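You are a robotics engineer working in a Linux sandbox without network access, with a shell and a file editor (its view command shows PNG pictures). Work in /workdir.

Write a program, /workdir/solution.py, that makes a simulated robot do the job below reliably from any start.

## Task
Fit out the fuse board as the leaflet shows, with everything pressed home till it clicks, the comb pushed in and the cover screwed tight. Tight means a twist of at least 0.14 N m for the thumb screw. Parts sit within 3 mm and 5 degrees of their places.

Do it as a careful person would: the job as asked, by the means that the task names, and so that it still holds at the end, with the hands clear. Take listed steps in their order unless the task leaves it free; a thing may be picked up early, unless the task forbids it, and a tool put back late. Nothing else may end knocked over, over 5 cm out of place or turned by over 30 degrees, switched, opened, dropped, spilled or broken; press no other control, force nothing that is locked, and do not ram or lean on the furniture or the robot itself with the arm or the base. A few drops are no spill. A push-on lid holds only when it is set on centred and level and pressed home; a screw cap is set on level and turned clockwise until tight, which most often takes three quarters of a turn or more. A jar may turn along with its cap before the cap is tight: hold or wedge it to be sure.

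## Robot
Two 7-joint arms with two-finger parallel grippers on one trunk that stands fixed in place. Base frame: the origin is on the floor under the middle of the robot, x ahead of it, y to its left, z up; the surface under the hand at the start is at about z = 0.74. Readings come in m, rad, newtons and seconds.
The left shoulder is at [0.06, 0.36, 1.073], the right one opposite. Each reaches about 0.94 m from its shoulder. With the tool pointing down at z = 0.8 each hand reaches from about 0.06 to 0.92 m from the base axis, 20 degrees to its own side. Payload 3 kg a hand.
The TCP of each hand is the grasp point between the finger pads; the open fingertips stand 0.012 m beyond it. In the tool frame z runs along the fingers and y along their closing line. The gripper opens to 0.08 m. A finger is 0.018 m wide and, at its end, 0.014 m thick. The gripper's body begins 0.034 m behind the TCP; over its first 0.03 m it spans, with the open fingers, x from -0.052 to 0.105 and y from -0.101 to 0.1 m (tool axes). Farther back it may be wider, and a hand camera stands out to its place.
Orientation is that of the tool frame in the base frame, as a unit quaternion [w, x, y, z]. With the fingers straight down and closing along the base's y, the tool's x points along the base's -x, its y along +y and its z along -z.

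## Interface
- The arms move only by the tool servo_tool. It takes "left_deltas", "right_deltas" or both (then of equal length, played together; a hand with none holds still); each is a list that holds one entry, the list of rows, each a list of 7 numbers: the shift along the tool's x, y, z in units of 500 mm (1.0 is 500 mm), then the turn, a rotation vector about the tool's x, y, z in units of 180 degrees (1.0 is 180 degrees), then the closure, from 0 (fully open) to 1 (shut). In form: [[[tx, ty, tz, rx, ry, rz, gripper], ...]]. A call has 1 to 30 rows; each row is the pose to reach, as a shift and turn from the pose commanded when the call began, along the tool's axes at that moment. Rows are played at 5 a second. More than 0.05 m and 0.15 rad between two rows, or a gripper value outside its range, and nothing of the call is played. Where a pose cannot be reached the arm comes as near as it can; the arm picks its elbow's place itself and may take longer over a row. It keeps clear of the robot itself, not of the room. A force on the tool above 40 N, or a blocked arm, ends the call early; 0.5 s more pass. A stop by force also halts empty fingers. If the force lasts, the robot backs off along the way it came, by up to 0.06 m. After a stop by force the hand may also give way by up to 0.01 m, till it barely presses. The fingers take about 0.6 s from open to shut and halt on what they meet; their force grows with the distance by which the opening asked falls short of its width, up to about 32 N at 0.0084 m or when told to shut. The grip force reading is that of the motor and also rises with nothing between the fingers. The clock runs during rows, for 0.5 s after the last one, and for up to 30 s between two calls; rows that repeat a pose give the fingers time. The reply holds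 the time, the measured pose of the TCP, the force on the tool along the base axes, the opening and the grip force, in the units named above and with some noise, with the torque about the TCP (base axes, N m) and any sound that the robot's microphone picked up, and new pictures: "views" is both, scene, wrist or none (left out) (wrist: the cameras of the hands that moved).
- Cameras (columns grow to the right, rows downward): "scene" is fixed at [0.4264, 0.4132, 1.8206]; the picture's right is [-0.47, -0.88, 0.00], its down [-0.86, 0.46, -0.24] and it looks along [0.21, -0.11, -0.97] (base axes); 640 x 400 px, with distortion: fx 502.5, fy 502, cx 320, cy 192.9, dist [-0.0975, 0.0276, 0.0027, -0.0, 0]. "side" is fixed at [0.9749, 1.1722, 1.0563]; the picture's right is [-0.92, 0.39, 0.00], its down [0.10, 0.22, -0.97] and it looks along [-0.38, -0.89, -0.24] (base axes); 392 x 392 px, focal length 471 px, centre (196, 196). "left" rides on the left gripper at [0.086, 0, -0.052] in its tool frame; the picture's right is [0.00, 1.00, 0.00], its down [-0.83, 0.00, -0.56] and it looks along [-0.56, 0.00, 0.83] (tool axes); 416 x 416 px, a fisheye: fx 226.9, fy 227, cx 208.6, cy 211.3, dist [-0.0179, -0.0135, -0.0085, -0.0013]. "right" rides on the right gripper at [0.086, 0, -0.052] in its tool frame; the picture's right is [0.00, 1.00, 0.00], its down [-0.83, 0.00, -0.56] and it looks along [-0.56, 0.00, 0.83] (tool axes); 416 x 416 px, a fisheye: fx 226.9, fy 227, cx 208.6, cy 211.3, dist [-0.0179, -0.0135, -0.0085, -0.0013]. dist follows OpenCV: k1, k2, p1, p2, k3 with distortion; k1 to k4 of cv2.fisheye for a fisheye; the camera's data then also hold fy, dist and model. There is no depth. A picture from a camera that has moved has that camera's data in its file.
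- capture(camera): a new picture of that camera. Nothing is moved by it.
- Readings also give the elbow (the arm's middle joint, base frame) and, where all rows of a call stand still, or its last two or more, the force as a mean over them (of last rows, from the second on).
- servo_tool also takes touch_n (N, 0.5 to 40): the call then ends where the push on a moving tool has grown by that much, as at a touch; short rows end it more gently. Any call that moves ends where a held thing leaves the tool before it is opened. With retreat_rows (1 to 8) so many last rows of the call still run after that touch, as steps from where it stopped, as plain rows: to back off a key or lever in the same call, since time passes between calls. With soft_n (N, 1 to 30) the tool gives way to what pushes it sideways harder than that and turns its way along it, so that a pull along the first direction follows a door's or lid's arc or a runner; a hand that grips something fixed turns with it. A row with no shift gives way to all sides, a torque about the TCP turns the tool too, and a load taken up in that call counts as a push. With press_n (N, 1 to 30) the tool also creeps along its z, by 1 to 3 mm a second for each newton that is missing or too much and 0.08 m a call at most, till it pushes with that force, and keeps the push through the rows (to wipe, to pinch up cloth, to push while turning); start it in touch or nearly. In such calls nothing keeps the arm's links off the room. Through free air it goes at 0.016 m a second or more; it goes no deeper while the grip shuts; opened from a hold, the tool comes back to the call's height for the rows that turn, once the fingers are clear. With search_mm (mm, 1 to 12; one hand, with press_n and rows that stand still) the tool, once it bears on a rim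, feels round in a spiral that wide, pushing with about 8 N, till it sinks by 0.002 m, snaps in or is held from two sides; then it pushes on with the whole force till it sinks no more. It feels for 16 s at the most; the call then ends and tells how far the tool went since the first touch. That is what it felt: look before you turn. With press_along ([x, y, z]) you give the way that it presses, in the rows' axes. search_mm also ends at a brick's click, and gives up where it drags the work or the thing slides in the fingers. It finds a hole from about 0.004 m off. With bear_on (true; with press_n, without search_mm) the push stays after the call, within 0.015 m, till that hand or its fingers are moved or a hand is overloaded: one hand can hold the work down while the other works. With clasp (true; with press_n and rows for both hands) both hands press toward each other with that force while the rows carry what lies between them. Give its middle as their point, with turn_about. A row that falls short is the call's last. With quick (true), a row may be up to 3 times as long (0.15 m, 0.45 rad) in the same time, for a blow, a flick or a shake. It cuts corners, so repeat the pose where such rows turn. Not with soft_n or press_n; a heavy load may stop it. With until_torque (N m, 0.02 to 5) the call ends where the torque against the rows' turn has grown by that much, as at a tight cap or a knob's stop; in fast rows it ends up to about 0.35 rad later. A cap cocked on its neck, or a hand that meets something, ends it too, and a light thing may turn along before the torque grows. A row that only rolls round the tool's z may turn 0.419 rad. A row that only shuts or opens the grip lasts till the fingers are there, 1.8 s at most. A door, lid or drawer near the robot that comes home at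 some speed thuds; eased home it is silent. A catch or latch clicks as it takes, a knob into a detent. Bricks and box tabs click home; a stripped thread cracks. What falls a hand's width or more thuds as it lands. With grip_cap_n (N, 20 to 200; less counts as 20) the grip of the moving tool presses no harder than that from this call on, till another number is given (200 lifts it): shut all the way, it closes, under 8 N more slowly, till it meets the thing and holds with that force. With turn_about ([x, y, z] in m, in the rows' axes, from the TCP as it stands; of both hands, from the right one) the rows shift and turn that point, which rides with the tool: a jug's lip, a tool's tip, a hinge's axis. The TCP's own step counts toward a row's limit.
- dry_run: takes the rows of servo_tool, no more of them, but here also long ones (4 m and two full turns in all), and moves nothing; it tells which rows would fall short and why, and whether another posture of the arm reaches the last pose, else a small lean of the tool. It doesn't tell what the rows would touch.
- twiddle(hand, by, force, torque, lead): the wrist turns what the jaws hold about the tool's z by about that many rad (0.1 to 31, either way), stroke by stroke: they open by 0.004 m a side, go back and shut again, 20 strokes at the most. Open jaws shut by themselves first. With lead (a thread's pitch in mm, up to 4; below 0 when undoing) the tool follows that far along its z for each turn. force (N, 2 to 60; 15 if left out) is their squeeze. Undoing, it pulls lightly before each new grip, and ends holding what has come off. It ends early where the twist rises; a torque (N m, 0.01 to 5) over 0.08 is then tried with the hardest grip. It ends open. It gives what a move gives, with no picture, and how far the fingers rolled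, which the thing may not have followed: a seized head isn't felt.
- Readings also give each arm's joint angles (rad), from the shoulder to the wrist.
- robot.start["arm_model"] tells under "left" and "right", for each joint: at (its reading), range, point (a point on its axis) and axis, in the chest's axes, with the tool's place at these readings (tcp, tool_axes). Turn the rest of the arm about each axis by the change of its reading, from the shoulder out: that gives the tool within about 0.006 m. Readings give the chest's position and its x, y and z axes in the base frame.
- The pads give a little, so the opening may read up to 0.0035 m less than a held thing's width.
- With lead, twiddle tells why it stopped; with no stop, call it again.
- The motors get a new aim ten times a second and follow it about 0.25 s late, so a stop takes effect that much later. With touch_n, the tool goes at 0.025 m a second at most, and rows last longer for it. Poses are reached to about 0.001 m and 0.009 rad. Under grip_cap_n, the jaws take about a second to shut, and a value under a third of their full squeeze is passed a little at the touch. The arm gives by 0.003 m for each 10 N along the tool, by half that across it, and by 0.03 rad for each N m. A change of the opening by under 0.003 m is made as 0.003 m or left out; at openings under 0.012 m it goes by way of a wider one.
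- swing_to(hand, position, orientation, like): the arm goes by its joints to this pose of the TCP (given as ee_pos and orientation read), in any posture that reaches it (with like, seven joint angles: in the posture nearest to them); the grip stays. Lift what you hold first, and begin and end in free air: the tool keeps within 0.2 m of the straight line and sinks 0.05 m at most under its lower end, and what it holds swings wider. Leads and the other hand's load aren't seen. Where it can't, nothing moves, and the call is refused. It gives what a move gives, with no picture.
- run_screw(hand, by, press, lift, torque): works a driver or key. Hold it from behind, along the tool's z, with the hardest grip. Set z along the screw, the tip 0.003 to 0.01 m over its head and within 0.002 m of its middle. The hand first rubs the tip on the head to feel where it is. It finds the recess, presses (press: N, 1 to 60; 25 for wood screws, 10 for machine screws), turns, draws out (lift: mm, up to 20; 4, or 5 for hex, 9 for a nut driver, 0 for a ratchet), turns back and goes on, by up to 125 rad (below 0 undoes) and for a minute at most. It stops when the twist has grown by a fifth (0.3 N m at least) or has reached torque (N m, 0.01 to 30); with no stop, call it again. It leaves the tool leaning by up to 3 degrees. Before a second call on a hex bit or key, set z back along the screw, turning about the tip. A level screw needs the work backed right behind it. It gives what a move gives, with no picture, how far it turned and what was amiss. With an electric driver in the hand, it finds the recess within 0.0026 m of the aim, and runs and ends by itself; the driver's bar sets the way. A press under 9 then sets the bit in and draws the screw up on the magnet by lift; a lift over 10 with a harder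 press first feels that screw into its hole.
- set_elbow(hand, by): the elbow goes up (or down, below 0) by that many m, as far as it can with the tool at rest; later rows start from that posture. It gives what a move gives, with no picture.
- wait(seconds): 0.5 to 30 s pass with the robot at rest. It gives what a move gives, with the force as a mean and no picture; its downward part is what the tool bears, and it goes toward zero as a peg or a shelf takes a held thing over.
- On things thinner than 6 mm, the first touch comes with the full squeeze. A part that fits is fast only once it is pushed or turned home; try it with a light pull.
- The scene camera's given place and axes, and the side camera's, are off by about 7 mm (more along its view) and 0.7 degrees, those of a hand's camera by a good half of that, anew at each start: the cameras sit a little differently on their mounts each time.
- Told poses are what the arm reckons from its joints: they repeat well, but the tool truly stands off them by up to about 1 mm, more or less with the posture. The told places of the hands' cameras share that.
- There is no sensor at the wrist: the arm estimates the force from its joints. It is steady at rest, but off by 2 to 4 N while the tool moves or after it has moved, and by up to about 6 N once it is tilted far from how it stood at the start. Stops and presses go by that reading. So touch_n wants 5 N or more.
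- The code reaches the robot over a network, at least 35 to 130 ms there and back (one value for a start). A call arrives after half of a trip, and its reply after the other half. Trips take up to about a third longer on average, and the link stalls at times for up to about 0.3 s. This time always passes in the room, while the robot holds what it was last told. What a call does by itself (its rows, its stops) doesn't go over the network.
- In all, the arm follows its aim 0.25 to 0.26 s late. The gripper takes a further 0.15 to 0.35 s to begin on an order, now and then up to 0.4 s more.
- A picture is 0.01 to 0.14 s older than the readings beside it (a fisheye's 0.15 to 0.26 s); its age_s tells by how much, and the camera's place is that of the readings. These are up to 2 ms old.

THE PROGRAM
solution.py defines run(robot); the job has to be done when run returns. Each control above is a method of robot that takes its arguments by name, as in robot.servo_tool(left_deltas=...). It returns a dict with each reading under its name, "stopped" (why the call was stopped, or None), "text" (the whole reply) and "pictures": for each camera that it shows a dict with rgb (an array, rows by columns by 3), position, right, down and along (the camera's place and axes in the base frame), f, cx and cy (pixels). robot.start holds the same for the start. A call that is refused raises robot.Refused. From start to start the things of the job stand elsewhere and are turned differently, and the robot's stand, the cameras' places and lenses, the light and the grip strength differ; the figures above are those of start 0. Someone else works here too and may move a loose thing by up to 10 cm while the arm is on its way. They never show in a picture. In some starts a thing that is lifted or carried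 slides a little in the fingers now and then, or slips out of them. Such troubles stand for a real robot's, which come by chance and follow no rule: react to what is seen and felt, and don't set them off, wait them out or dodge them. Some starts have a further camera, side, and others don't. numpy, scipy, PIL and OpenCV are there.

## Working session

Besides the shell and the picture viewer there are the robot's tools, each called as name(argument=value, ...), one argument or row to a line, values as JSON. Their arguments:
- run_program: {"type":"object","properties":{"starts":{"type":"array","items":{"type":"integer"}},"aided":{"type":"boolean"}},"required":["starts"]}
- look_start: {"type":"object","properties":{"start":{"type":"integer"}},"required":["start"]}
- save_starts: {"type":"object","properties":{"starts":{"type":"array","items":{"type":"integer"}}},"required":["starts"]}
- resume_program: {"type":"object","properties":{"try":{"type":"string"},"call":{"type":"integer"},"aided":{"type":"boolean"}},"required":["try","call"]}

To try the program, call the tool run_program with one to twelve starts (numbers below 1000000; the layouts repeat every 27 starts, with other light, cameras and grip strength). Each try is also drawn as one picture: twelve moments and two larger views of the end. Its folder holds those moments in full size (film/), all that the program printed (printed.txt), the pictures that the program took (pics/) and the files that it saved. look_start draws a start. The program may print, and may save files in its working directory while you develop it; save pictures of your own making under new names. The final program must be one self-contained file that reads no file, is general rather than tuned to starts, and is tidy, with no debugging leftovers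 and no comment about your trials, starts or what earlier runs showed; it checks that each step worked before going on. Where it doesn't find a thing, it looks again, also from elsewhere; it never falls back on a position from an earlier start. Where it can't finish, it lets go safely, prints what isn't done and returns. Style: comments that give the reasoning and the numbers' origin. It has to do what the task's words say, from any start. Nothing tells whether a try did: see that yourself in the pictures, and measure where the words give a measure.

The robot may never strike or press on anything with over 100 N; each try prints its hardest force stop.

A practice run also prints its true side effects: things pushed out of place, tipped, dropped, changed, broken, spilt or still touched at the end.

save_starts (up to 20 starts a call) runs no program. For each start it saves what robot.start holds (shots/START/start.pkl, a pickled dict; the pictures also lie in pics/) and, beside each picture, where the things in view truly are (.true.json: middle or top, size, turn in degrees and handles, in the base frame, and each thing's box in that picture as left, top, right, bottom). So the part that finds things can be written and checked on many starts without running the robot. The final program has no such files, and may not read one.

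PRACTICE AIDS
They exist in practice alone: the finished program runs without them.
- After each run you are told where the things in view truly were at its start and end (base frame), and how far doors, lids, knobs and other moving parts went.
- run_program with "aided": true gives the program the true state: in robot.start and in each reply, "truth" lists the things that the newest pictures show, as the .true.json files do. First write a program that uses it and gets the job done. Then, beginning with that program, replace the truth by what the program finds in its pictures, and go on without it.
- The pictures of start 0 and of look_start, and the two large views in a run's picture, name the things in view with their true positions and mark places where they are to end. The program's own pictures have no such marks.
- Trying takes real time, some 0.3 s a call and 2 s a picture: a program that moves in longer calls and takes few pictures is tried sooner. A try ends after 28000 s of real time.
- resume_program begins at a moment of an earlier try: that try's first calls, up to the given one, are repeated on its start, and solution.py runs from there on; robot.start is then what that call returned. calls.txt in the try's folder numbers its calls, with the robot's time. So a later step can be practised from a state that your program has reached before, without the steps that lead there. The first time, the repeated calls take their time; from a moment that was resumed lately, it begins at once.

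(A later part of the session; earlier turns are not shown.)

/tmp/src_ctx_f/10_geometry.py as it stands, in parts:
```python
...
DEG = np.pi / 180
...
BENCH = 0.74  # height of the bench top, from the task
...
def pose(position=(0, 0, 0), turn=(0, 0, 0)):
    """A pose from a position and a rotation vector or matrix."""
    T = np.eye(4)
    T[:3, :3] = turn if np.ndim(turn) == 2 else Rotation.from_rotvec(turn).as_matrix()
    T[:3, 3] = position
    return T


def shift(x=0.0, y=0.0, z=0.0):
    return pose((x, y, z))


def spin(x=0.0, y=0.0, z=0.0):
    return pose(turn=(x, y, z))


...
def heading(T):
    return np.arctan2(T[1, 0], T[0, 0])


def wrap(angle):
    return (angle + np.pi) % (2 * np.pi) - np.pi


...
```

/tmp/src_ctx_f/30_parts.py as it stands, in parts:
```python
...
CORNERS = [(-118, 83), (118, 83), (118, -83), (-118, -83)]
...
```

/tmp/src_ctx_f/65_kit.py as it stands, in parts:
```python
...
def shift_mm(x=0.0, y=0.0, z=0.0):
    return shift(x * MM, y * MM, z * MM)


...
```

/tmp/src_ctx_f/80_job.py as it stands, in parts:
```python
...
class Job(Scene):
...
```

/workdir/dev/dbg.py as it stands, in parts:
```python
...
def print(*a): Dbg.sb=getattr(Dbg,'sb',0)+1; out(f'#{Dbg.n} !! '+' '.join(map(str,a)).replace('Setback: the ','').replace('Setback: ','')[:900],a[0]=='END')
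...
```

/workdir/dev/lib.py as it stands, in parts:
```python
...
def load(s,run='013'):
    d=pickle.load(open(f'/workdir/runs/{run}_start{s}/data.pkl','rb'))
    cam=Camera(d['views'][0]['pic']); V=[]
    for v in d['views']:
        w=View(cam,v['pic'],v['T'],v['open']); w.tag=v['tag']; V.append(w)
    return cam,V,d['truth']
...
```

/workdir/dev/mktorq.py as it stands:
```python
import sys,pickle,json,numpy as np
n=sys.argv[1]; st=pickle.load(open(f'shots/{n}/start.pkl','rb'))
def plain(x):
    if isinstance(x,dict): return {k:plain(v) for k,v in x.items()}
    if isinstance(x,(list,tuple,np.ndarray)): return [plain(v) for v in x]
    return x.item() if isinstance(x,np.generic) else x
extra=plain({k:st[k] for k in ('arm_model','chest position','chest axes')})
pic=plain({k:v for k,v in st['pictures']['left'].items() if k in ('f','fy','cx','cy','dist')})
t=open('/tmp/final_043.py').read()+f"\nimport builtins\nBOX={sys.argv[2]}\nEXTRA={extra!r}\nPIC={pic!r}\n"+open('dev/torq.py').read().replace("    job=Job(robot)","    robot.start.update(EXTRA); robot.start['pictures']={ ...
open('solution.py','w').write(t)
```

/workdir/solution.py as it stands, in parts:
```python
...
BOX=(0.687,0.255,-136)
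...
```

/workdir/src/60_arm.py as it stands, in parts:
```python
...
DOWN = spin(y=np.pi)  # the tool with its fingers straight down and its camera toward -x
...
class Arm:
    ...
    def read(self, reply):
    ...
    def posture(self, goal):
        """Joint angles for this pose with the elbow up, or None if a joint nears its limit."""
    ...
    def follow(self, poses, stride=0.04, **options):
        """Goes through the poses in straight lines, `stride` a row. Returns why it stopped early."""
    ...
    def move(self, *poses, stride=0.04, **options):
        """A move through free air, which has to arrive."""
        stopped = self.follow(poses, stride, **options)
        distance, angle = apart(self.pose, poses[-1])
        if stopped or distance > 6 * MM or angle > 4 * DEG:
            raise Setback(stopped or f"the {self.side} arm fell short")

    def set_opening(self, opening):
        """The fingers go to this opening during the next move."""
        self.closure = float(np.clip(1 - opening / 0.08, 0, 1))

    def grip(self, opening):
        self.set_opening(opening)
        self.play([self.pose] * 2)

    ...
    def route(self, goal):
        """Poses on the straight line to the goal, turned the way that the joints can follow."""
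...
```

resume_program(
  try="043_start57",
  call=528,
  aided=true,
)

```text
start 57: the program ran to its end; ended at 1947 s after 209 calls; force stops 0; side effects: none; picture: runs/048_start57/film.png
truly, at the start (base frame, m): fuse board box middle [0.728, 0.247, 0.771], turned -135.0 degrees; comb busbar middle [0.56, 0.296, 0.748], turned -150.0 degrees; cable entry plate middle [0.559, 0.411, 0.753], turned -158.0 degrees; cable entry plate middle [0.638, 0.414, 0.753], turned -143.0 degrees; fuse board cover middle [0.928, 0.475, 0.763], turned -134.0 degrees; red main switch middle [0.568, 0.044, 0.778], turned -157.0 degrees; blue residual current switch middle [0.612, 0.101, 0.778], turned -143.0 degrees; yellow twenty-five amp breaker middle [0.401, 0.086, 0.778], turned -140.0 degrees; blue twenty amp breaker middle [0.503, 0.195, 0.778], turned -158.0 degrees; grey sixteen amp breaker middle [0.442, -0.054, 0.778], turned -127.0 degrees; grey sixteen amp breaker middle [0.488, 0.125, 0.778], turned -128.0 degrees; red ten amp breaker middle [0.431, 0.118, 0.778], turned -132.0 degrees; green six amp breaker middle [0.476, 0.003, 0.778], turned -166.0 degrees; blue neutral bar middle [0.434, 0.235, 0.752], turned -153.0 degrees; green earth bar middle [0.319, 0.151, 0.752], turned -113.0 degrees; blanking plug middle [0.667, 0.502, 0.748], turned -128.0 degrees
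truly, at the end (base frame, m): fuse board box middle [0.687, 0.255, 0.771], turned -136.0 degrees; cable entry plate middle [0.788, 0.222, 0.761], turned 44.0 degrees; cable entry plate middle [0.716, 0.154, 0.761], turned -136.0 degrees; fuse board cover middle [0.686, 0.255, 0.797], turned -136.0 degrees; red main switch middle [0.751, 0.317, 0.785], turned -136.0 degrees; blue residual current switch middle [0.726, 0.292, 0.785], turned -136.0 degrees; yellow twenty-five amp breaker middle [0.706, 0.274, 0.785], turned -136.0 degrees; blue twenty amp breaker middle [0.693, 0.261, 0.785], turned -136.0 degrees; grey sixteen amp breaker middle [0.681, 0.249, 0.785], turned -137.0 degrees; grey sixteen amp breaker middle [0.668, 0.237, 0.785], turned -136.0 degrees; red ten amp breaker middle [0.655, 0.224, 0.785], turned -136.0 degrees; green six amp breaker middle [0.642, 0.212, 0.785], turned -136.0 degrees; blanking plug middle [0.629, 0.2, 0.808], turned 44.0 degrees; blanking plug middle [0.616, 0.187, 0.808], turned 44.0 degrees; thumb screw middle [0.715, 0.397, 0.805], turned 4.0 degrees; thumb screw middle [0.544, 0.233, 0.805], turned 25.0 degrees
rest (np.float64(0.101), np.float64(0.004)) (24.0, -136.0)
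open 2 mean 0.156 sd 0.061 grip 0.0 open 0.0299 (24.0, -136.0)
rest (np.float64(0.122), np.float64(0.004))
open -2 mean 0.146 sd 0.054 grip 0.0 open 0.0299 (24.0, -136.0)
rest (np.float64(0.209), np.float64(0.002))
gripped (np.float64(0.174), np.float64(0.052)) (24.0, -136.0)
shut 2 mean 0.295 sd 0.085 grip 31.6 open 0.0188 (15.0, -136.0)
rest (np.float64(0.182), np.float64(0.047)) (15.0, -136.0)
clock: 1831.3
left_ee_pos: [0.7144, 0.3963, 0.8222]
left_orientation: [-0.001, 0.679, 0.734, 0.001]
left_force: [1.9, -2.0, -0.9]
left_ft_torque: [0.17, 0.24, 0.3]
left_opening: 0.0188
left_finger_force: 31.6
left_joint angles: [-0.372, 0.696, 0.344, 1.778, -0.337, 0.724, -1.339]
left_elbow: [0.3148, 0.4291, 1.2661]
right_ee_pos: [0.36, -0.4599, 1.0697]
right_orientation: [-0.001, -0.001, 1.0, -0.001]
right_force: [-1.5, 0.7, 0.2]
right_ft_torque: [0.05, -0.16, 0.24]
right_opening: 0.08
right_finger_force: 0.0
right_joint angles: [-0.297, -0.75, -0.023, 2.747, -0.019, 1.147, -0.307]
right_elbow: [-0.0891, -0.316, 1.3599]
left joints allow a turn about the tool's z of: [2.618, -4.189]
chest position: [0.0, -0.0, 1.0731]
chest axes: [[1.0, 0.0, 0.0], [0.0, 1.0, 0.0], [0.0, 0.0, 1.0]]
released (np.float64(0.124), np.float64(0.005)) (15.0, -136.0)
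0.14 ['clock: 1891.7', 'fingers rolled: 0.0', 'strokes: 2', 'stopped: the twist at the wrist rose to the torque asked for'] (15.0, -136.0)
0.2 ['clock: 1905.8', 'fingers rolled: 0.0', 'strokes: 2', 'stopped: the twist at the wrist rose to the torque asked for'] (15.0, -136.0)
0.25 ['clock: 1920.6', 'fingers rolled: 0.384', 'strokes: 2', 'stopped: the twist at the wrist rose to the torque asked for'] (13.0, -136.0)
0.3 ['clock: 1931.9', 'fingers rolled: 2.007', 'strokes: 2'] (8.0, -136.0)
0.4 ['clock: 1945.7', 'fingers rolled: 2.007', 'strokes: 2'] (4.0, -136.0)
```

```bash
cd /workdir; cat > dev/torq.py <<'E'
def run(robot):
    job=Job(robot); arm=job.arm; P=builtins.print
    box=shift(*BOX[:2],BENCH)@spin(z=BOX[2]*DEG)
    def yaw(r):
        c=[t for t in r.get('truth',[]) if 'screw' in t['name'] and np.linalg.norm(np.array(t['centre'])[:2]-p[:2])<0.02]
        return c[0]['yaw'] if c else None
    def truth(): return yaw(robot.capture(camera='left'))
    def step(a,rows=1):
        r=robot.servo_tool(left_deltas=[[[0,0,0,0,0,a/180*(k+1)/rows,arm.closure] for k in range(rows)]]); arm.read(r)
        return float(np.array(r['left_ft_torque'])[2]),yaw(r),heading(arm.pose)/DEG
    x,y=CORNERS[3]
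    for ang in (0,180,90,270,45,135,225,315):
        best=box@shift_mm(x,y,130)@spin(z=ang*DEG)@DOWN
        j=arm.posture(best)
        if j is not None and -2<j[6]<0: break
    arm.set_opening(0.03); arm.move(*arm.route(best))
    p=np.array([0.715,0.3963]); G=pose([p[0],p[1],0.822],best[:3,:3])
    arm.follow([shift(z=0.02)@G]); arm.follow([G],touch_n=8)
    P(truth())
    rec=[]
    for k in range(30): rec.append((-1,0,*step(2 if k<15 else -2)))
    arm.follow([G]); arm.grip(0)
    for rep in range(6):
        for k in range(40):
            q=step(-5); rec.append((rep,-1,*q))
            if k%4==3:
                yy=truth()
                if yy is not None and yy>85: break
        P('loose',truth(),q)
        for k in range(36): rec.append((rep,1,*step(2.5)))
        P('tight',truth(),rec[-1])
        arm.grip(0.03); P('released',truth()); arm.follow([G]); arm.grip(0)
    import pickle; pickle.dump(rec,open('rec.pkl','wb'))
    arm.grip(0.03)
    arm.move(shift(z=0.05)@arm.pose)
E
python dev/mktorq.py 57 "(0.687,0.255,-136)"
```

```text
(no output)
```

resume_program(
  try="043_start57",
  call=528,
  aided=true,
)

```text
start 57: the program ran to its end; ended at 2003 s after 410 calls; force stops 0; side effects: none; picture: runs/049_start57/film.png
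truly, at the start (base frame, m): fuse board box middle [0.728, 0.247, 0.771], turned -135.0 degrees; comb busbar middle [0.56, 0.296, 0.748], turned -150.0 degrees; cable entry plate middle [0.559, 0.411, 0.753], turned -158.0 degrees; cable entry plate middle [0.638, 0.414, 0.753], turned -143.0 degrees; fuse board cover middle [0.928, 0.475, 0.763], turned -134.0 degrees; red main switch middle [0.568, 0.044, 0.778], turned -157.0 degrees; blue residual current switch middle [0.612, 0.101, 0.778], turned -143.0 degrees; yellow twenty-five amp breaker middle [0.401, 0.086, 0.778], turned -140.0 degrees; blue twenty amp breaker middle [0.503, 0.195, 0.778], turned -158.0 degrees; grey sixteen amp breaker middle [0.442, -0.054, 0.778], turned -127.0 degrees; grey sixteen amp breaker middle [0.488, 0.125, 0.778], turned -128.0 degrees; red ten amp breaker middle [0.431, 0.118, 0.778], turned -132.0 degrees; green six amp breaker middle [0.476, 0.003, 0.778], turned -166.0 degrees; blue neutral bar middle [0.434, 0.235, 0.752], turned -153.0 degrees; green earth bar middle [0.319, 0.151, 0.752], turned -113.0 degrees; blanking plug middle [0.667, 0.502, 0.748], turned -128.0 degrees
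truly, at the end (base frame, m): fuse board box middle [0.687, 0.255, 0.771], turned -136.0 degrees; cable entry plate middle [0.788, 0.222, 0.761], turned 44.0 degrees; cable entry plate middle [0.715, 0.154, 0.761], turned -136.0 degrees; fuse board cover middle [0.686, 0.255, 0.797], turned -136.0 degrees; red main switch middle [0.751, 0.317, 0.785], turned -136.0 degrees; blue residual current switch middle [0.726, 0.292, 0.785], turned -136.0 degrees; yellow twenty-five amp breaker middle [0.706, 0.274, 0.785], turned -136.0 degrees; blue twenty amp breaker middle [0.693, 0.262, 0.785], turned -136.0 degrees; grey sixteen amp breaker middle [0.681, 0.249, 0.785], turned -137.0 degrees; grey sixteen amp breaker middle [0.668, 0.237, 0.785], turned -137.0 degrees; red ten amp breaker middle [0.655, 0.225, 0.785], turned -136.0 degrees; green six amp breaker middle [0.642, 0.212, 0.785], turned -136.0 degrees; blanking plug middle [0.629, 0.2, 0.808], turned 44.0 degrees; blanking plug middle [0.616, 0.188, 0.808], turned 44.0 degrees; thumb screw middle [0.715, 0.397, 0.805], turned 25.0 degrees; thumb screw middle [0.544, 0.234, 0.805], turned 25.0 degrees
24.0
loose 87.0 (0.22, 87.0, np.float64(-146.03082329122202))
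tight 25.0 (0, 1, 0.23, 25.0, np.float64(124.4615746194956))
released 25.0
loose 87.0 (0.14, 87.0, np.float64(-145.55889299064583))
tight 26.0 (1, 1, 0.23, 26.0, np.float64(124.4615746194956))
released 26.0
loose 87.0 (0.11, 87.0, np.float64(-146.39376194003944))
tight 26.0 (2, 1, 0.37, 26.0, np.float64(124.05054015942473))
released 25.0
loose 87.0 (0.03, 87.0, np.float64(-146.392999459379))
tight 25.0 (3, 1, 0.3, 25.0, np.float64(124.30675563432527))
released 25.0
loose 87.0 (0.14, 87.0, np.float64(-145.92102469227524))
tight 25.0 (4, 1, 0.29, 25.0, np.float64(124.5632684615751))
released 25.0
loose 87.0 (0.13, 87.0, np.float64(-145.92102469227524))
tight 25.0 (5, 1, 0.3, 25.0, np.float64(124.4615273967546))
released 25.0
```

```bash
cd /workdir; python - <<'E'
import pickle,numpy as np
R=pickle.load(open('runs/049_start57/rec.pkl','rb'))
z=np.mean([r[2] for r in R if r[0]==-1]); print('zero',z)
A=np.array([[r[2],r[3],r[4]] for r in R if r[0]>=0 and r[1]==1],float).reshape(6,36,3)
for k in range(36): print(k,round((k+1)*2.5,1),'yaw',A[:,k,1].mean().round(1),'tq',(A[:,k,0].mean()-z).round(3))
print([(r[3],r[2]) for r in R if r[0]==1 and r[1]==-1])
E
```

```text
zero 0.13333333333333333
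0 2.5 yaw 84.5 tq 0.05
1 5.0 yaw 82.2 tq 0.018
2 7.5 yaw 79.8 tq 0.0
3 10.0 yaw 76.8 tq -0.01
4 12.5 yaw 74.7 tq 0.002
5 15.0 yaw 72.0 tq -0.003
6 17.5 yaw 69.8 tq 0.032
7 20.0 yaw 67.0 tq 0.027
8 22.5 yaw 64.8 tq -0.03
9 25.0 yaw 62.3 tq 0.045
10 27.5 yaw 59.8 tq 0.047
11 30.0 yaw 57.5 tq 0.047
12 32.5 yaw 55.0 tq 0.097
13 35.0 yaw 52.8 tq 0.107
14 37.5 yaw 50.5 tq 0.122
15 40.0 yaw 48.2 tq 0.135
16 42.5 yaw 46.0 tq 0.105
17 45.0 yaw 44.0 tq 0.175
18 47.5 yaw 42.2 tq 0.113
19 50.0 yaw 41.0 tq 0.168
20 52.5 yaw 39.0 tq 0.148
21 55.0 yaw 37.2 tq 0.105
22 57.5 yaw 35.7 tq 0.198
23 60.0 yaw 34.0 tq 0.24
24 62.5 yaw 32.3 tq 0.168
25 65.0 yaw 31.0 tq 0.15
26 67.5 yaw 30.2 tq 0.122
27 70.0 yaw 29.3 tq 0.125
28 72.5 yaw 29.0 tq 0.163
29 75.0 yaw 28.2 tq 0.128
30 77.5 yaw 27.8 tq 0.125
31 80.0 yaw 27.3 tq 0.083
32 82.5 yaw 27.2 tq 0.095
33 85.0 yaw 26.5 tq 0.163
34 87.5 yaw 26.2 tq 0.153
35 90.0 yaw 25.3 tq 0.153
[(26.0, 0.18), (27.0, -0.05), (27.0, 0.2), (28.0, 0.06), (32.0, 0.03), (37.0, 0.01), (42.0, 0.12), (47.0, 0.15), (52.0, 0.09), (57.0, 0.25), (62.0, 0.06), (67.0, 0.19), (72.0, 0.19), (77.0, 0.18), (82.0, 0.23), (87.0, 0.14)]
```

```bash
cd /workdir; cat > solution.py <<'E'
def run(robot):
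    for _ in range(3):
        r=robot.servo_tool(left_deltas=[[[0,0,0,0,0,0,1]]*5])
    print('GRIP',r['left_finger_force'])
E
```

```text
(no output)
```

run_program(
  starts=[55,56,57,58,59,60,61,62,63,64,65,66],
  aided=true,
)

```text
start 55: the program ran to its end; ended at 5 s after 3 calls; force stops 0; side effects: none; picture: runs/050_start55/film.png
truly, at the start (base frame, m): fuse board box middle [0.697, 0.218, 0.771], turned -133.0 degrees; comb busbar middle [0.549, 0.28, 0.748], turned -129.0 degrees; cable entry plate middle [0.507, 0.377, 0.753], turned -141.0 degrees; cable entry plate middle [0.575, 0.388, 0.753], turned -141.0 degrees; fuse board cover middle [0.921, 0.432, 0.763], turned -137.0 degrees; red main switch middle [0.562, -0.013, 0.778], turned -157.0 degrees; blue residual current switch middle [0.615, 0.045, 0.778], turned -134.0 degrees; yellow twenty-five amp breaker middle [0.408, 0.072, 0.778], turned -144.0 degrees; blue twenty amp breaker middle [0.53, 0.162, 0.778], turned -134.0 degrees; grey sixteen amp breaker middle [0.386, -0.01, 0.778], turned -153.0 degrees; grey sixteen amp breaker middle [0.458, 0.161, 0.778], turned -119.0 degrees; red ten amp breaker middle [0.444, 0.094, 0.778], turned -135.0 degrees; green six amp breaker middle [0.484, -0.036, 0.778], turned -138.0 degrees; blue neutral bar middle [0.468, 0.287, 0.752], turned -140.0 degrees; green earth bar middle [0.321, 0.1, 0.752], turned -160.0 degrees; blanking plug middle [0.66, 0.397, 0.748], turned -160.0 degrees
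truly, at the end (base frame, m): fuse board box middle [0.697, 0.218, 0.771], turned -133.0 degrees; comb busbar middle [0.549, 0.28, 0.748], turned -129.0 degrees; cable entry plate middle [0.507, 0.377, 0.753], turned -141.0 degrees; cable entry plate middle [0.575, 0.388, 0.753], turned -141.0 degrees; fuse board cover middle [0.921, 0.432, 0.763], turned -137.0 degrees; red main switch middle [0.562, -0.013, 0.778], turned -157.0 degrees; blue residual current switch middle [0.615, 0.045, 0.778], turned -134.0 degrees; yellow twenty-five amp breaker middle [0.408, 0.072, 0.778], turned -144.0 degrees; blue twenty amp breaker middle [0.53, 0.162, 0.778], turned -134.0 degrees; grey sixteen amp breaker middle [0.386, -0.01, 0.778], turned -153.0 degrees; grey sixteen amp breaker middle [0.458, 0.161, 0.778], turned -119.0 degrees; red ten amp breaker middle [0.444, 0.094, 0.778], turned -135.0 degrees; green six amp breaker middle [0.484, -0.036, 0.778], turned -138.0 degrees; blue neutral bar middle [0.468, 0.287, 0.752], turned -140.0 degrees; green earth bar middle [0.321, 0.1, 0.752], turned -160.0 degrees; blanking plug middle [0.66, 0.397, 0.748], turned -160.0 degrees
GRIP 24.2

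start 56: the program ran to its end; ended at 6 s after 3 calls; force stops 0; side effects: none; picture: runs/050_start56/film.png
truly, at the start (base frame, m): fuse board box middle [0.702, 0.245, 0.771], turned -147.0 degrees; comb busbar middle [0.552, 0.341, 0.748], turned -115.0 degrees; cable entry plate middle [0.599, 0.478, 0.753], turned -134.0 degrees; cable entry plate middle [0.66, 0.425, 0.753], turned -134.0 degrees; fuse board cover middle [0.927, 0.495, 0.763], turned -134.0 degrees; red main switch middle [0.567, -0.027, 0.778], turned -141.0 degrees; blue residual current switch middle [0.611, 0.059, 0.778], turned -159.0 degrees; yellow twenty-five amp breaker middle [0.399, 0.071, 0.778], turned -136.0 degrees; blue twenty amp breaker middle [0.51, 0.177, 0.778], turned -145.0 degrees; grey sixteen amp breaker middle [0.361, 0.016, 0.778], turned -136.0 degrees; grey sixteen amp breaker middle [0.486, 0.123, 0.778], turned -129.0 degrees; red ten amp breaker middle [0.435, 0.09, 0.778], turned -140.0 degrees; green six amp breaker middle [0.46, -0.074, 0.778], turned -160.0 degrees; blue neutral bar middle [0.427, 0.248, 0.752], turned -143.0 degrees; green earth bar middle [0.309, 0.172, 0.752], turned -142.0 degrees; blanking plug middle [0.659, 0.499, 0.748], turned -135.0 degrees
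truly, at the end (base frame, m): fuse board box middle [0.702, 0.245, 0.771], turned -147.0 degrees; comb busbar middle [0.552, 0.341, 0.748], turned -115.0 degrees; cable entry plate middle [0.599, 0.478, 0.753], turned -134.0 degrees; cable entry plate middle [0.66, 0.425, 0.753], turned -134.0 degrees; fuse board cover middle [0.927, 0.495, 0.763], turned -134.0 degrees; red main switch middle [0.567, -0.027, 0.778], turned -141.0 degrees; blue residual current switch middle [0.611, 0.059, 0.778], turned -159.0 degrees; yellow twenty-five amp breaker middle [0.399, 0.071, 0.778], turned -136.0 degrees; blue twenty amp breaker middle [0.51, 0.177, 0.778], turned -145.0 degrees; grey sixteen amp breaker middle [0.361, 0.016, 0.778], turned -136.0 degrees; grey sixteen amp breaker middle [0.486, 0.123, 0.778], turned -129.0 degrees; red ten amp breaker middle [0.435, 0.09, 0.778], turned -140.0 degrees; green six amp breaker middle [0.46, -0.074, 0.778], turned -160.0 degrees; blue neutral bar middle [0.427, 0.248, 0.752], turned -143.0 degrees; green earth bar middle [0.309, 0.172, 0.752], turned -142.0 degrees; blanking plug middle [0.659, 0.499, 0.748], turned -135.0 degrees
GRIP 26.7

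start 57: the program ran to its end; ended at 6 s after 3 calls; force stops 0; side effects: none; picture: runs/050_start57/film.png
truly, at the start (base frame, m): fuse board box middle [0.728, 0.247, 0.771], turned -135.0 degrees; comb busbar middle [0.56, 0.296, 0.748], turned -150.0 degrees; cable entry plate middle [0.559, 0.411, 0.753], turned -158.0 degrees; cable entry plate middle [0.638, 0.414, 0.753], turned -143.0 degrees; fuse board cover middle [0.928, 0.475, 0.763], turned -134.0 degrees; red main switch middle [0.568, 0.044, 0.778], turned -157.0 degrees; blue residual current switch middle [0.612, 0.101, 0.778], turned -143.0 degrees; yellow twenty-five amp breaker middle [0.401, 0.086, 0.778], turned -140.0 degrees; blue twenty amp breaker middle [0.503, 0.195, 0.778], turned -158.0 degrees; grey sixteen amp breaker middle [0.442, -0.054, 0.778], turned -127.0 degrees; grey sixteen amp breaker middle [0.488, 0.125, 0.778], turned -128.0 degrees; red ten amp breaker middle [0.431, 0.118, 0.778], turned -132.0 degrees; green six amp breaker middle [0.476, 0.003, 0.778], turned -166.0 degrees; blue neutral bar middle [0.434, 0.235, 0.752], turned -153.0 degrees; green earth bar middle [0.319, 0.151, 0.752], turned -113.0 degrees; blanking plug middle [0.667, 0.502, 0.748], turned -128.0 degrees
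truly, at the end (base frame, m): fuse board box middle [0.728, 0.247, 0.771], turned -135.0 degrees; comb busbar middle [0.56, 0.296, 0.748], turned -150.0 degrees; cable entry plate middle [0.559, 0.411, 0.753], turned -158.0 degrees; cable entry plate middle [0.638, 0.414, 0.753], turned -143.0 degrees; fuse board cover middle [0.928, 0.475, 0.763], turned -134.0 degrees; red main switch middle [0.568, 0.044, 0.778], turned -157.0 degrees; blue residual current switch middle [0.612, 0.101, 0.778], turned -143.0 degrees; yellow twenty-five amp breaker middle [0.401, 0.086, 0.778], turned -140.0 degrees; blue twenty amp breaker middle [0.503, 0.195, 0.778], turned -158.0 degrees; grey sixteen amp breaker middle [0.442, -0.054, 0.778], turned -127.0 degrees; grey sixteen amp breaker middle [0.488, 0.125, 0.778], turned -128.0 degrees; red ten amp breaker middle [0.431, 0.118, 0.778], turned -132.0 degrees; green six amp breaker middle [0.476, 0.003, 0.778], turned -166.0 degrees; blue neutral bar middle [0.434, 0.235, 0.752], turned -153.0 degrees; green earth bar middle [0.319, 0.151, 0.752], turned -113.0 degrees; blanking plug middle [0.667, 0.502, 0.748], turned -128.0 degrees
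GRIP 25.3

start 58: the program ran to its end; ended at 6 s after 3 calls; force stops 0; side effects: none; picture: runs/050_start58/film.png
truly, at the start (base frame, m): fuse board box middle [0.707, 0.226, 0.771], turned -137.0 degrees; comb busbar middle [0.532, 0.334, 0.748], turned -140.0 degrees; cable entry plate middle [0.588, 0.318, 0.753], turned -114.0 degrees; cable entry plate middle [0.667, 0.383, 0.753], turned -104.0 degrees; fuse board cover middle [0.949, 0.456, 0.763], turned -134.0 degrees; red main switch middle [0.568, -0.023, 0.778], turned -170.0 degrees; blue residual current switch middle [0.614, 0.048, 0.778], turned -135.0 degrees; yellow twenty-five amp breaker middle [0.398, 0.079, 0.778], turned -142.0 degrees; blue twenty amp breaker middle [0.525, 0.16, 0.778], turned -135.0 degrees; grey sixteen amp breaker middle [0.431, -0.052, 0.778], turned -153.0 degrees; grey sixteen amp breaker middle [0.51, 0.121, 0.778], turned -136.0 degrees; red ten amp breaker middle [0.457, 0.098, 0.778], turned -114.0 degrees; green six amp breaker middle [0.477, -0.025, 0.778], turned -135.0 degrees; blue neutral bar middle [0.453, 0.337, 0.752], turned -134.0 degrees; green earth bar middle [0.366, 0.235, 0.752], turned -128.0 degrees; blanking plug middle [0.794, 0.5, 0.748], turned -136.0 degrees
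truly, at the end (base frame, m): fuse board box middle [0.707, 0.226, 0.771], turned -137.0 degrees; comb busbar middle [0.532, 0.334, 0.748], turned -140.0 degrees; cable entry plate middle [0.588, 0.318, 0.753], turned -114.0 degrees; cable entry plate middle [0.667, 0.383, 0.753], turned -104.0 degrees; fuse board cover middle [0.949, 0.456, 0.763], turned -134.0 degrees; red main switch middle [0.568, -0.023, 0.778], turned -170.0 degrees; blue residual current switch middle [0.614, 0.048, 0.778], turned -135.0 degrees; yellow twenty-five amp breaker middle [0.398, 0.079, 0.778], turned -142.0 degrees; blue twenty amp breaker middle [0.525, 0.16, 0.778], turned -135.0 degrees; grey sixteen amp breaker middle [0.431, -0.052, 0.778], turned -153.0 degrees; grey sixteen amp breaker middle [0.51, 0.121, 0.778], turned -136.0 degrees; red ten amp breaker middle [0.457, 0.098, 0.778], turned -114.0 degrees; green six amp breaker middle [0.477, -0.025, 0.778], turned -135.0 degrees; blue neutral bar middle [0.453, 0.337, 0.752], turned -134.0 degrees; green earth bar middle [0.366, 0.235, 0.752], turned -128.0 degrees; blanking plug middle [0.794, 0.5, 0.748], turned -136.0 degrees
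GRIP 22.1

start 59: the program ran to its end; ended at 6 s after 3 calls; force stops 0; side effects: none; picture: runs/050_start59/film.png
truly, at the start (base frame, m): fuse board box middle [0.694, 0.239, 0.771], turned -134.0 degrees; comb busbar middle [0.53, 0.277, 0.748], turned -140.0 degrees; cable entry plate middle [0.568, 0.455, 0.753], turned -138.0 degrees; cable entry plate middle [0.578, 0.384, 0.753], turned -141.0 degrees; fuse board cover middle [0.922, 0.465, 0.763], turned -119.0 degrees; red main switch middle [0.604, -0.055, 0.778], turned -153.0 degrees; blue residual current switch middle [0.581, 0.101, 0.778], turned -127.0 degrees; yellow twenty-five amp breaker middle [0.533, 0.05, 0.778], turned -144.0 degrees; blue twenty amp breaker middle [0.491, 0.188, 0.778], turned -137.0 degrees; grey sixteen amp breaker middle [0.398, 0.081, 0.778], turned -129.0 degrees; grey sixteen amp breaker middle [0.457, 0.149, 0.778], turned -136.0 degrees; red ten amp breaker middle [0.421, 0.12, 0.778], turned -142.0 degrees; green six amp breaker middle [0.528, -0.102, 0.778], turned -122.0 degrees; blue neutral bar middle [0.446, 0.321, 0.752], turned -140.0 degrees; green earth bar middle [0.315, 0.187, 0.752], turned -144.0 degrees; blanking plug middle [0.688, 0.473, 0.748], turned -155.0 degrees
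truly, at the end (base frame, m): fuse board box middle [0.694, 0.239, 0.771], turned -134.0 degrees; comb busbar middle [0.53, 0.277, 0.748], turned -140.0 degrees; cable entry plate middle [0.568, 0.455, 0.753], turned -138.0 degrees; cable entry plate middle [0.578, 0.384, 0.753], turned -141.0 degrees; fuse board cover middle [0.922, 0.465, 0.763], turned -119.0 degrees; red main switch middle [0.604, -0.055, 0.778], turned -153.0 degrees; blue residual current switch middle [0.581, 0.101, 0.778], turned -127.0 degrees; yellow twenty-five amp breaker middle [0.533, 0.05, 0.778], turned -144.0 degrees; blue twenty amp breaker middle [0.491, 0.188, 0.778], turned -137.0 degrees; grey sixteen amp breaker middle [0.398, 0.081, 0.778], turned -129.0 degrees; grey sixteen amp breaker middle [0.457, 0.149, 0.778], turned -136.0 degrees; red ten amp breaker middle [0.421, 0.12, 0.778], turned -142.0 degrees; green six amp breaker middle [0.528, -0.102, 0.778], turned -122.0 degrees; blue neutral bar middle [0.446, 0.321, 0.752], turned -140.0 degrees; green earth bar middle [0.315, 0.187, 0.752], turned -144.0 degrees; blanking plug middle [0.688, 0.473, 0.748], turned -155.0 degrees
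GRIP 28.2

start 60: the program ran to its end; ended at 5 s after 3 calls; force stops 0; side effects: none; picture: runs/050_start60/film.png
truly, at the start (base frame, m): fuse board box middle [0.702, 0.26, 0.771], turned -140.0 degrees; comb busbar middle [0.532, 0.333, 0.748], turned -130.0 degrees; cable entry plate middle [0.628, 0.495, 0.753], turned -122.0 degrees; cable entry plate middle [0.648, 0.437, 0.753], turned -109.0 degrees; fuse board cover middle [0.902, 0.488, 0.763], turned -135.0 degrees; red main switch middle [0.541, 0.026, 0.778], turned -113.0 degrees; blue residual current switch middle [0.597, 0.074, 0.778], turned -124.0 degrees; yellow twenty-five amp breaker middle [0.402, 0.085, 0.778], turned -133.0 degrees; blue twenty amp breaker middle [0.517, 0.193, 0.778], turned -120.0 degrees; grey sixteen amp breaker middle [0.362, -0.006, 0.778], turned -104.0 degrees; grey sixteen amp breaker middle [0.481, 0.14, 0.778], turned -135.0 degrees; red ten amp breaker middle [0.442, 0.121, 0.778], turned -139.0 degrees; green six amp breaker middle [0.53, -0.051, 0.778], turned -130.0 degrees; blue neutral bar middle [0.43, 0.306, 0.752], turned -134.0 degrees; green earth bar middle [0.291, 0.149, 0.752], turned -115.0 degrees; blanking plug middle [0.689, 0.477, 0.748], turned -135.0 degrees
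truly, at the end (base frame, m): fuse board box middle [0.702, 0.26, 0.771], turned -140.0 degrees; comb busbar middle [0.532, 0.333, 0.748], turned -130.0 degrees; cable entry plate middle [0.628, 0.495, 0.753], turned -122.0 degrees; cable entry plate middle [0.648, 0.437, 0.753], turned -109.0 degrees; fuse board cover middle [0.902, 0.488, 0.763], turned -135.0 degrees; red main switch middle [0.541, 0.026, 0.778], turned -113.0 degrees; blue residual current switch middle [0.597, 0.074, 0.778], turned -124.0 degrees; yellow twenty-five amp breaker middle [0.402, 0.085, 0.778], turned -133.0 degrees; blue twenty amp breaker middle [0.517, 0.193, 0.778], turned -120.0 degrees; grey sixteen amp breaker middle [0.362, -0.006, 0.778], turned -104.0 degrees; grey sixteen amp breaker middle [0.481, 0.14, 0.778], turned -135.0 degrees; red ten amp breaker middle [0.442, 0.121, 0.778], turned -139.0 degrees; green six amp breaker middle [0.53, -0.051, 0.778], turned -130.0 degrees; blue neutral bar middle [0.43, 0.306, 0.752], turned -134.0 degrees; green earth bar middle [0.291, 0.149, 0.752], turned -115.0 degrees; blanking plug middle [0.689, 0.477, 0.748], turned -135.0 degrees
GRIP 27.3

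start 61: the program ran to its end; ended at 5 s after 3 calls; force stops 0; side effects: none; picture: runs/050_start61/film.png
truly, at the start (base frame, m): fuse board box middle [0.695, 0.261, 0.771], turned -138.0 degrees; comb busbar middle [0.531, 0.303, 0.748], turned -139.0 degrees; cable entry plate middle [0.626, 0.44, 0.753], turned -147.0 degrees; cable entry plate middle [0.651, 0.403, 0.753], turned -135.0 degrees; fuse board cover middle [0.931, 0.49, 0.763], turned -133.0 degrees; red main switch middle [0.586, -0.042, 0.778], turned -121.0 degrees; blue residual current switch middle [0.594, 0.081, 0.778], turned -140.0 degrees; yellow twenty-five amp breaker middle [0.513, 0.032, 0.778], turned -109.0 degrees; blue twenty amp breaker middle [0.499, 0.187, 0.778], turned -131.0 degrees; grey sixteen amp breaker middle [0.391, 0.089, 0.778], turned -134.0 degrees; grey sixteen amp breaker middle [0.474, 0.159, 0.778], turned -135.0 degrees; red ten amp breaker middle [0.437, 0.122, 0.778], turned -139.0 degrees; green six amp breaker middle [0.503, -0.064, 0.778], turned -134.0 degrees; blue neutral bar middle [0.467, 0.312, 0.752], turned -145.0 degrees; green earth bar middle [0.334, 0.032, 0.752], turned -136.0 degrees; blanking plug middle [0.671, 0.49, 0.748], turned -127.0 degrees
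truly, at the end (base frame, m): fuse board box middle [0.695, 0.261, 0.771], turned -138.0 degrees; comb busbar middle [0.531, 0.303, 0.748], turned -139.0 degrees; cable entry plate middle [0.626, 0.44, 0.753], turned -147.0 degrees; cable entry plate middle [0.651, 0.403, 0.753], turned -135.0 degrees; fuse board cover middle [0.931, 0.49, 0.763], turned -133.0 degrees; red main switch middle [0.586, -0.042, 0.778], turned -121.0 degrees; blue residual current switch middle [0.594, 0.081, 0.778], turned -140.0 degrees; yellow twenty-five amp breaker middle [0.513, 0.032, 0.778], turned -109.0 degrees; blue twenty amp breaker middle [0.499, 0.187, 0.778], turned -131.0 degrees; grey sixteen amp breaker middle [0.391, 0.089, 0.778], turned -134.0 degrees; grey sixteen amp breaker middle [0.474, 0.159, 0.778], turned -135.0 degrees; red ten amp breaker middle [0.437, 0.122, 0.778], turned -139.0 degrees; green six amp breaker middle [0.503, -0.064, 0.778], turned -134.0 degrees; blue neutral bar middle [0.467, 0.312, 0.752], turned -145.0 degrees; green earth bar middle [0.334, 0.032, 0.752], turned -136.0 degrees; blanking plug middle [0.671, 0.49, 0.748], turned -127.0 degrees
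GRIP 27.9

start 62: the program ran to its end; ended at 5 s after 3 calls; force stops 0; side effects: none; picture: runs/050_start62/film.png
truly, at the start (base frame, m): fuse board box middle [0.684, 0.27, 0.771], turned -134.0 degrees; comb busbar middle [0.528, 0.327, 0.748], turned -148.0 degrees; cable entry plate middle [0.611, 0.434, 0.753], turned -138.0 degrees; cable entry plate middle [0.661, 0.419, 0.753], turned -143.0 degrees; fuse board cover middle [0.923, 0.486, 0.763], turned -146.0 degrees; red main switch middle [0.527, 0.046, 0.778], turned -146.0 degrees; blue residual current switch middle [0.591, 0.095, 0.778], turned -160.0 degrees; yellow twenty-five amp breaker middle [0.408, 0.067, 0.778], turned -130.0 degrees; blue twenty amp breaker middle [0.524, 0.182, 0.778], turned -151.0 degrees; grey sixteen amp breaker middle [0.371, 0.003, 0.778], turned -126.0 degrees; grey sixteen amp breaker middle [0.482, 0.158, 0.778], turned -136.0 degrees; red ten amp breaker middle [0.446, 0.118, 0.778], turned -148.0 degrees; green six amp breaker middle [0.509, -0.094, 0.778], turned -146.0 degrees; blue neutral bar middle [0.421, 0.208, 0.752], turned -126.0 degrees; green earth bar middle [0.345, 0.14, 0.752], turned -119.0 degrees; blanking plug middle [0.672, 0.502, 0.748], turned -157.0 degrees
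truly, at the end (base frame, m): fuse board box middle [0.684, 0.27, 0.771], turned -134.0 degrees; comb busbar middle [0.528, 0.327, 0.748], turned -148.0 degrees; cable entry plate middle [0.611, 0.434, 0.753], turned -138.0 degrees; cable entry plate middle [0.661, 0.419, 0.753], turned -143.0 degrees; fuse board cover middle [0.923, 0.486, 0.763], turned -146.0 degrees; red main switch middle [0.527, 0.046, 0.778], turned -146.0 degrees; blue residual current switch middle [0.591, 0.095, 0.778], turned -160.0 degrees; yellow twenty-five amp breaker middle [0.408, 0.067, 0.778], turned -130.0 degrees; blue twenty amp breaker middle [0.524, 0.182, 0.778], turned -151.0 degrees; grey sixteen amp breaker middle [0.371, 0.003, 0.778], turned -126.0 degrees; grey sixteen amp breaker middle [0.482, 0.158, 0.778], turned -136.0 degrees; red ten amp breaker middle [0.446, 0.118, 0.778], turned -148.0 degrees; green six amp breaker middle [0.509, -0.094, 0.778], turned -146.0 degrees; blue neutral bar middle [0.421, 0.208, 0.752], turned -126.0 degrees; green earth bar middle [0.345, 0.14, 0.752], turned -119.0 degrees; blanking plug middle [0.672, 0.502, 0.748], turned -157.0 degrees
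GRIP 30.9

start 63: the program ran to its end; ended at 5 s after 3 calls; force stops 0; side effects: none; picture: runs/050_start63/film.png
truly, at the start (base frame, m): fuse board box middle [0.72, 0.236, 0.771], turned -138.0 degrees; comb busbar middle [0.554, 0.331, 0.748], turned -124.0 degrees; cable entry plate middle [0.539, 0.392, 0.753], turned -136.0 degrees; cable entry plate middle [0.7, 0.409, 0.753], turned -139.0 degrees; fuse board cover middle [0.907, 0.455, 0.763], turned -135.0 degrees; red main switch middle [0.558, -0.022, 0.778], turned -148.0 degrees; blue residual current switch middle [0.6, 0.052, 0.778], turned -140.0 degrees; yellow twenty-five amp breaker middle [0.41, 0.074, 0.778], turned -143.0 degrees; blue twenty amp breaker middle [0.532, 0.181, 0.778], turned -136.0 degrees; grey sixteen amp breaker middle [0.333, 0.037, 0.778], turned -118.0 degrees; grey sixteen amp breaker middle [0.481, 0.138, 0.778], turned -132.0 degrees; red ten amp breaker middle [0.495, 0.059, 0.778], turned -138.0 degrees; green six amp breaker middle [0.517, -0.068, 0.778], turned -134.0 degrees; blue neutral bar middle [0.426, 0.311, 0.752], turned -139.0 degrees; green earth bar middle [0.356, 0.17, 0.752], turned -150.0 degrees; blanking plug middle [0.675, 0.463, 0.748], turned -116.0 degrees
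truly, at the end (base frame, m): fuse board box middle [0.72, 0.236, 0.771], turned -138.0 degrees; comb busbar middle [0.554, 0.331, 0.748], turned -124.0 degrees; cable entry plate middle [0.539, 0.392, 0.753], turned -136.0 degrees; cable entry plate middle [0.7, 0.409, 0.753], turned -139.0 degrees; fuse board cover middle [0.907, 0.455, 0.763], turned -135.0 degrees; red main switch middle [0.558, -0.022, 0.778], turned -148.0 degrees; blue residual current switch middle [0.6, 0.052, 0.778], turned -140.0 degrees; yellow twenty-five amp breaker middle [0.41, 0.074, 0.778], turned -143.0 degrees; blue twenty amp breaker middle [0.532, 0.181, 0.778], turned -136.0 degrees; grey sixteen amp breaker middle [0.333, 0.037, 0.778], turned -118.0 degrees; grey sixteen amp breaker middle [0.481, 0.138, 0.778], turned -132.0 degrees; red ten amp breaker middle [0.495, 0.059, 0.778], turned -138.0 degrees; green six amp breaker middle [0.517, -0.068, 0.778], turned -134.0 degrees; blue neutral bar middle [0.426, 0.311, 0.752], turned -139.0 degrees; green earth bar middle [0.356, 0.17, 0.752], turned -150.0 degrees; blanking plug middle [0.675, 0.463, 0.748], turned -116.0 degrees
GRIP 23.1

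start 64: the program ran to its end; ended at 5 s after 3 calls; force stops 0; side effects: none; picture: runs/050_start64/film.png
truly, at the start (base frame, m): fuse board box middle [0.706, 0.242, 0.771], turned -134.0 degrees; comb busbar middle [0.546, 0.262, 0.748], turned -134.0 degrees; cable entry plate middle [0.571, 0.408, 0.753], turned -144.0 degrees; cable entry plate middle [0.626, 0.352, 0.753], turned -127.0 degrees; fuse board cover middle [0.923, 0.471, 0.763], turned -127.0 degrees; red main switch middle [0.57, -0.012, 0.778], turned -156.0 degrees; blue residual current switch middle [0.582, 0.088, 0.778], turned -147.0 degrees; yellow twenty-five amp breaker middle [0.416, 0.063, 0.778], turned -129.0 degrees; blue twenty amp breaker middle [0.506, 0.168, 0.778], turned -132.0 degrees; grey sixteen amp breaker middle [0.426, -0.048, 0.778], turned -127.0 degrees; grey sixteen amp breaker middle [0.465, 0.15, 0.778], turned -143.0 degrees; red ten amp breaker middle [0.481, 0.06, 0.778], turned -136.0 degrees; green six amp breaker middle [0.531, -0.102, 0.778], turned -138.0 degrees; blue neutral bar middle [0.444, 0.28, 0.752], turned -118.0 degrees; green earth bar middle [0.362, 0.01, 0.752], turned -139.0 degrees; blanking plug middle [0.668, 0.476, 0.748], turned -137.0 degrees
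truly, at the end (base frame, m): fuse board box middle [0.706, 0.242, 0.771], turned -134.0 degrees; comb busbar middle [0.546, 0.262, 0.748], turned -134.0 degrees; cable entry plate middle [0.571, 0.408, 0.753], turned -144.0 degrees; cable entry plate middle [0.626, 0.352, 0.753], turned -127.0 degrees; fuse board cover middle [0.923, 0.471, 0.763], turned -127.0 degrees; red main switch middle [0.57, -0.012, 0.778], turned -156.0 degrees; blue residual current switch middle [0.582, 0.088, 0.778], turned -147.0 degrees; yellow twenty-five amp breaker middle [0.416, 0.063, 0.778], turned -129.0 degrees; blue twenty amp breaker middle [0.506, 0.168, 0.778], turned -132.0 degrees; grey sixteen amp breaker middle [0.426, -0.048, 0.778], turned -127.0 degrees; grey sixteen amp breaker middle [0.465, 0.15, 0.778], turned -143.0 degrees; red ten amp breaker middle [0.481, 0.06, 0.778], turned -136.0 degrees; green six amp breaker middle [0.531, -0.102, 0.778], turned -138.0 degrees; blue neutral bar middle [0.444, 0.28, 0.752], turned -118.0 degrees; green earth bar middle [0.362, 0.01, 0.752], turned -139.0 degrees; blanking plug middle [0.668, 0.476, 0.748], turned -137.0 degrees
GRIP 30.2

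start 65: the program ran to its end; ended at 5 s after 3 calls; force stops 0; side effects: none; picture: runs/050_start65/film.png
truly, at the start (base frame, m): fuse board box middle [0.702, 0.266, 0.771], turned -133.0 degrees; comb busbar middle [0.521, 0.312, 0.748], turned -127.0 degrees; cable entry plate middle [0.526, 0.415, 0.753], turned -136.0 degrees; cable entry plate middle [0.621, 0.41, 0.753], turned -135.0 degrees; fuse board cover middle [0.933, 0.451, 0.763], turned -129.0 degrees; red main switch middle [0.562, -0.015, 0.778], turned -171.0 degrees; blue residual current switch middle [0.598, 0.102, 0.778], turned -131.0 degrees; yellow twenty-five amp breaker middle [0.427, 0.072, 0.778], turned -130.0 degrees; blue twenty amp breaker middle [0.506, 0.185, 0.778], turned -139.0 degrees; grey sixteen amp breaker middle [0.349, 0.034, 0.778], turned -146.0 degrees; grey sixteen amp breaker middle [0.483, 0.141, 0.778], turned -130.0 degrees; red ten amp breaker middle [0.439, 0.124, 0.778], turned -131.0 degrees; green six amp breaker middle [0.437, -0.024, 0.778], turned -104.0 degrees; blue neutral bar middle [0.426, 0.301, 0.752], turned -148.0 degrees; green earth bar middle [0.423, 0.209, 0.752], turned -138.0 degrees; blanking plug middle [0.689, 0.478, 0.748], turned -129.0 degrees
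truly, at the end (base frame, m): fuse board box middle [0.702, 0.266, 0.771], turned -133.0 degrees; comb busbar middle [0.521, 0.312, 0.748], turned -127.0 degrees; cable entry plate middle [0.526, 0.415, 0.753], turned -136.0 degrees; cable entry plate middle [0.621, 0.41, 0.753], turned -135.0 degrees; fuse board cover middle [0.933, 0.451, 0.763], turned -129.0 degrees; red main switch middle [0.562, -0.015, 0.778], turned -171.0 degrees; blue residual current switch middle [0.598, 0.102, 0.778], turned -131.0 degrees; yellow twenty-five amp breaker middle [0.427, 0.072, 0.778], turned -130.0 degrees; blue twenty amp breaker middle [0.506, 0.185, 0.778], turned -139.0 degrees; grey sixteen amp breaker middle [0.349, 0.034, 0.778], turned -146.0 degrees; grey sixteen amp breaker middle [0.483, 0.141, 0.778], turned -130.0 degrees; red ten amp breaker middle [0.439, 0.124, 0.778], turned -131.0 degrees; green six amp breaker middle [0.437, -0.024, 0.778], turned -104.0 degrees; blue neutral bar middle [0.426, 0.301, 0.752], turned -148.0 degrees; green earth bar middle [0.423, 0.209, 0.752], turned -138.0 degrees; blanking plug middle [0.689, 0.478, 0.748], turned -129.0 degrees
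GRIP 32.0

start 66: the program ran to its end; ended at 5 s after 3 calls; force stops 0; side effects: none; picture: runs/050_start66/film.png
truly, at the start (base frame, m): fuse board box middle [0.698, 0.256, 0.771], turned -138.0 degrees; comb busbar middle [0.553, 0.304, 0.748], turned -137.0 degrees; cable entry plate middle [0.63, 0.496, 0.753], turned -133.0 degrees; cable entry plate middle [0.634, 0.419, 0.753], turned -120.0 degrees; fuse board cover middle [0.93, 0.479, 0.763], turned -129.0 degrees; red main switch middle [0.518, 0.003, 0.778], turned -143.0 degrees; blue residual current switch middle [0.58, 0.072, 0.778], turned -131.0 degrees; yellow twenty-five amp breaker middle [0.426, 0.069, 0.778], turned -122.0 degrees; blue twenty amp breaker middle [0.509, 0.175, 0.778], turned -141.0 degrees; grey sixteen amp breaker middle [0.363, -0.013, 0.778], turned -113.0 degrees; grey sixteen amp breaker middle [0.468, 0.155, 0.778], turned -143.0 degrees; red ten amp breaker middle [0.448, 0.109, 0.778], turned -135.0 degrees; green six amp breaker middle [0.461, -0.055, 0.778], turned -142.0 degrees; blue neutral bar middle [0.453, 0.282, 0.752], turned -141.0 degrees; green earth bar middle [0.327, 0.195, 0.752], turned -151.0 degrees; blanking plug middle [0.675, 0.469, 0.748], turned -141.0 degrees
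truly, at the end (base frame, m): fuse board box middle [0.698, 0.256, 0.771], turned -138.0 degrees; comb busbar middle [0.553, 0.304, 0.748], turned -137.0 degrees; cable entry plate middle [0.63, 0.496, 0.753], turned -133.0 degrees; cable entry plate middle [0.634, 0.419, 0.753], turned -120.0 degrees; fuse board cover middle [0.93, 0.479, 0.763], turned -129.0 degrees; red main switch middle [0.518, 0.003, 0.778], turned -143.0 degrees; blue residual current switch middle [0.58, 0.072, 0.778], turned -131.0 degrees; yellow twenty-five amp breaker middle [0.426, 0.069, 0.778], turned -122.0 degrees; blue twenty amp breaker middle [0.509, 0.175, 0.778], turned -141.0 degrees; grey sixteen amp breaker middle [0.363, -0.013, 0.778], turned -113.0 degrees; grey sixteen amp breaker middle [0.468, 0.155, 0.778], turned -143.0 degrees; red ten amp breaker middle [0.448, 0.109, 0.778], turned -135.0 degrees; green six amp breaker middle [0.461, -0.055, 0.778], turned -142.0 degrees; blue neutral bar middle [0.453, 0.282, 0.752], turned -141.0 degrees; green earth bar middle [0.327, 0.195, 0.752], turned -151.0 degrees; blanking plug middle [0.675, 0.469, 0.748], turned -141.0 degrees
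GRIP 23.8
```

```bash
cd /workdir; cp /tmp/final_043.py solution.py
```

```text
(no output)
```

```bash
cd /workdir; cat > dev/torq.py <<'E'
def run(robot):
    job=Job(robot); arm=job.arm; P=builtins.print
    box=shift(*BOX[:2],BENCH)@spin(z=BOX[2]*DEG)
    def screw(r):
        c=[t for t in r.get('truth',[]) if 'screw' in t['name'] and np.linalg.norm(np.array(t['centre'])[:2]-p[:2])<0.02]
        return c[0] if c else {'yaw':np.nan}
    def truth(): return screw(robot.capture(camera='left'))
    def step(a):
        r=robot.servo_tool(left_deltas=[[[0,0,0,0,0,a/180,arm.closure]]]); arm.read(r)
        return float(np.array(r['left_ft_torque'])[2]),screw(r)['yaw']
    for x,y in CORNERS[2:]:
        for ang in (0,180,90,270,45,135,225,315):
            best=box@shift_mm(x,y,130)@spin(z=ang*DEG)@DOWN
            j=arm.posture(best)
            if j is not None and -1.7<j[6]<0: break
        arm.set_opening(0.03); arm.move(*arm.route(best))
        p=best[:3,3]; t=truth(); p=np.array(t['centre']); y0=t['yaw']; G=pose([p[0],p[1],0.822],best[:3,:3])
        arm.follow([shift(z=0.02)@G]); arm.follow([G],touch_n=8)
        rec=[]
        for rep in range(5):
            arm.follow([G]); arm.grip(0)
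            for k in range(24):
                q=step(-6)
                if wrap((q[1]-y0)*DEG)/DEG>72: break
            for k in range(30): rec.append(step(3))
            arm.grip(0.03)
        A=np.array(rec); back=wrap((A[:,1]-y0)*DEG)/DEG; z=A[back>52,0].mean()
        P('left at',y0,t['centre'],'| degrees short of that: torque',[(b,round(float(A[(back>=b-4)&(back<b+4),0].mean()-z),2)) for b in range(0,64,8) if ((back>=b-4)&(back<b+4)).any()])
        arm.move(shift(z=0.05)@arm.pose)
E
python - <<'E'
import pickle,subprocess
E
ls shots | tr '\n' ' '; tail -1 runs/043_start58/calls.txt
```

```text
0 1 10 11 12 13 14 15 16 17 18 19 2 20 21 22 23 24 25 26 27 28 29 3 30 31 32 33 34 35 36 37 38 39 4 5 57 6 61 66 7 8 9 552 1657.6 s servo_tool
```

save_starts(
  starts=[58],
)

```text
shots/58: start.pkl, pics/000_scene.true.json, pics/000_right.true.json, pics/000_left.true.json, pics/000_side.true.json
```

```bash
cd /workdir; python dev/mktorq.py 58 "(0.686,0.241,-137)"
```

```text
(no output)
```

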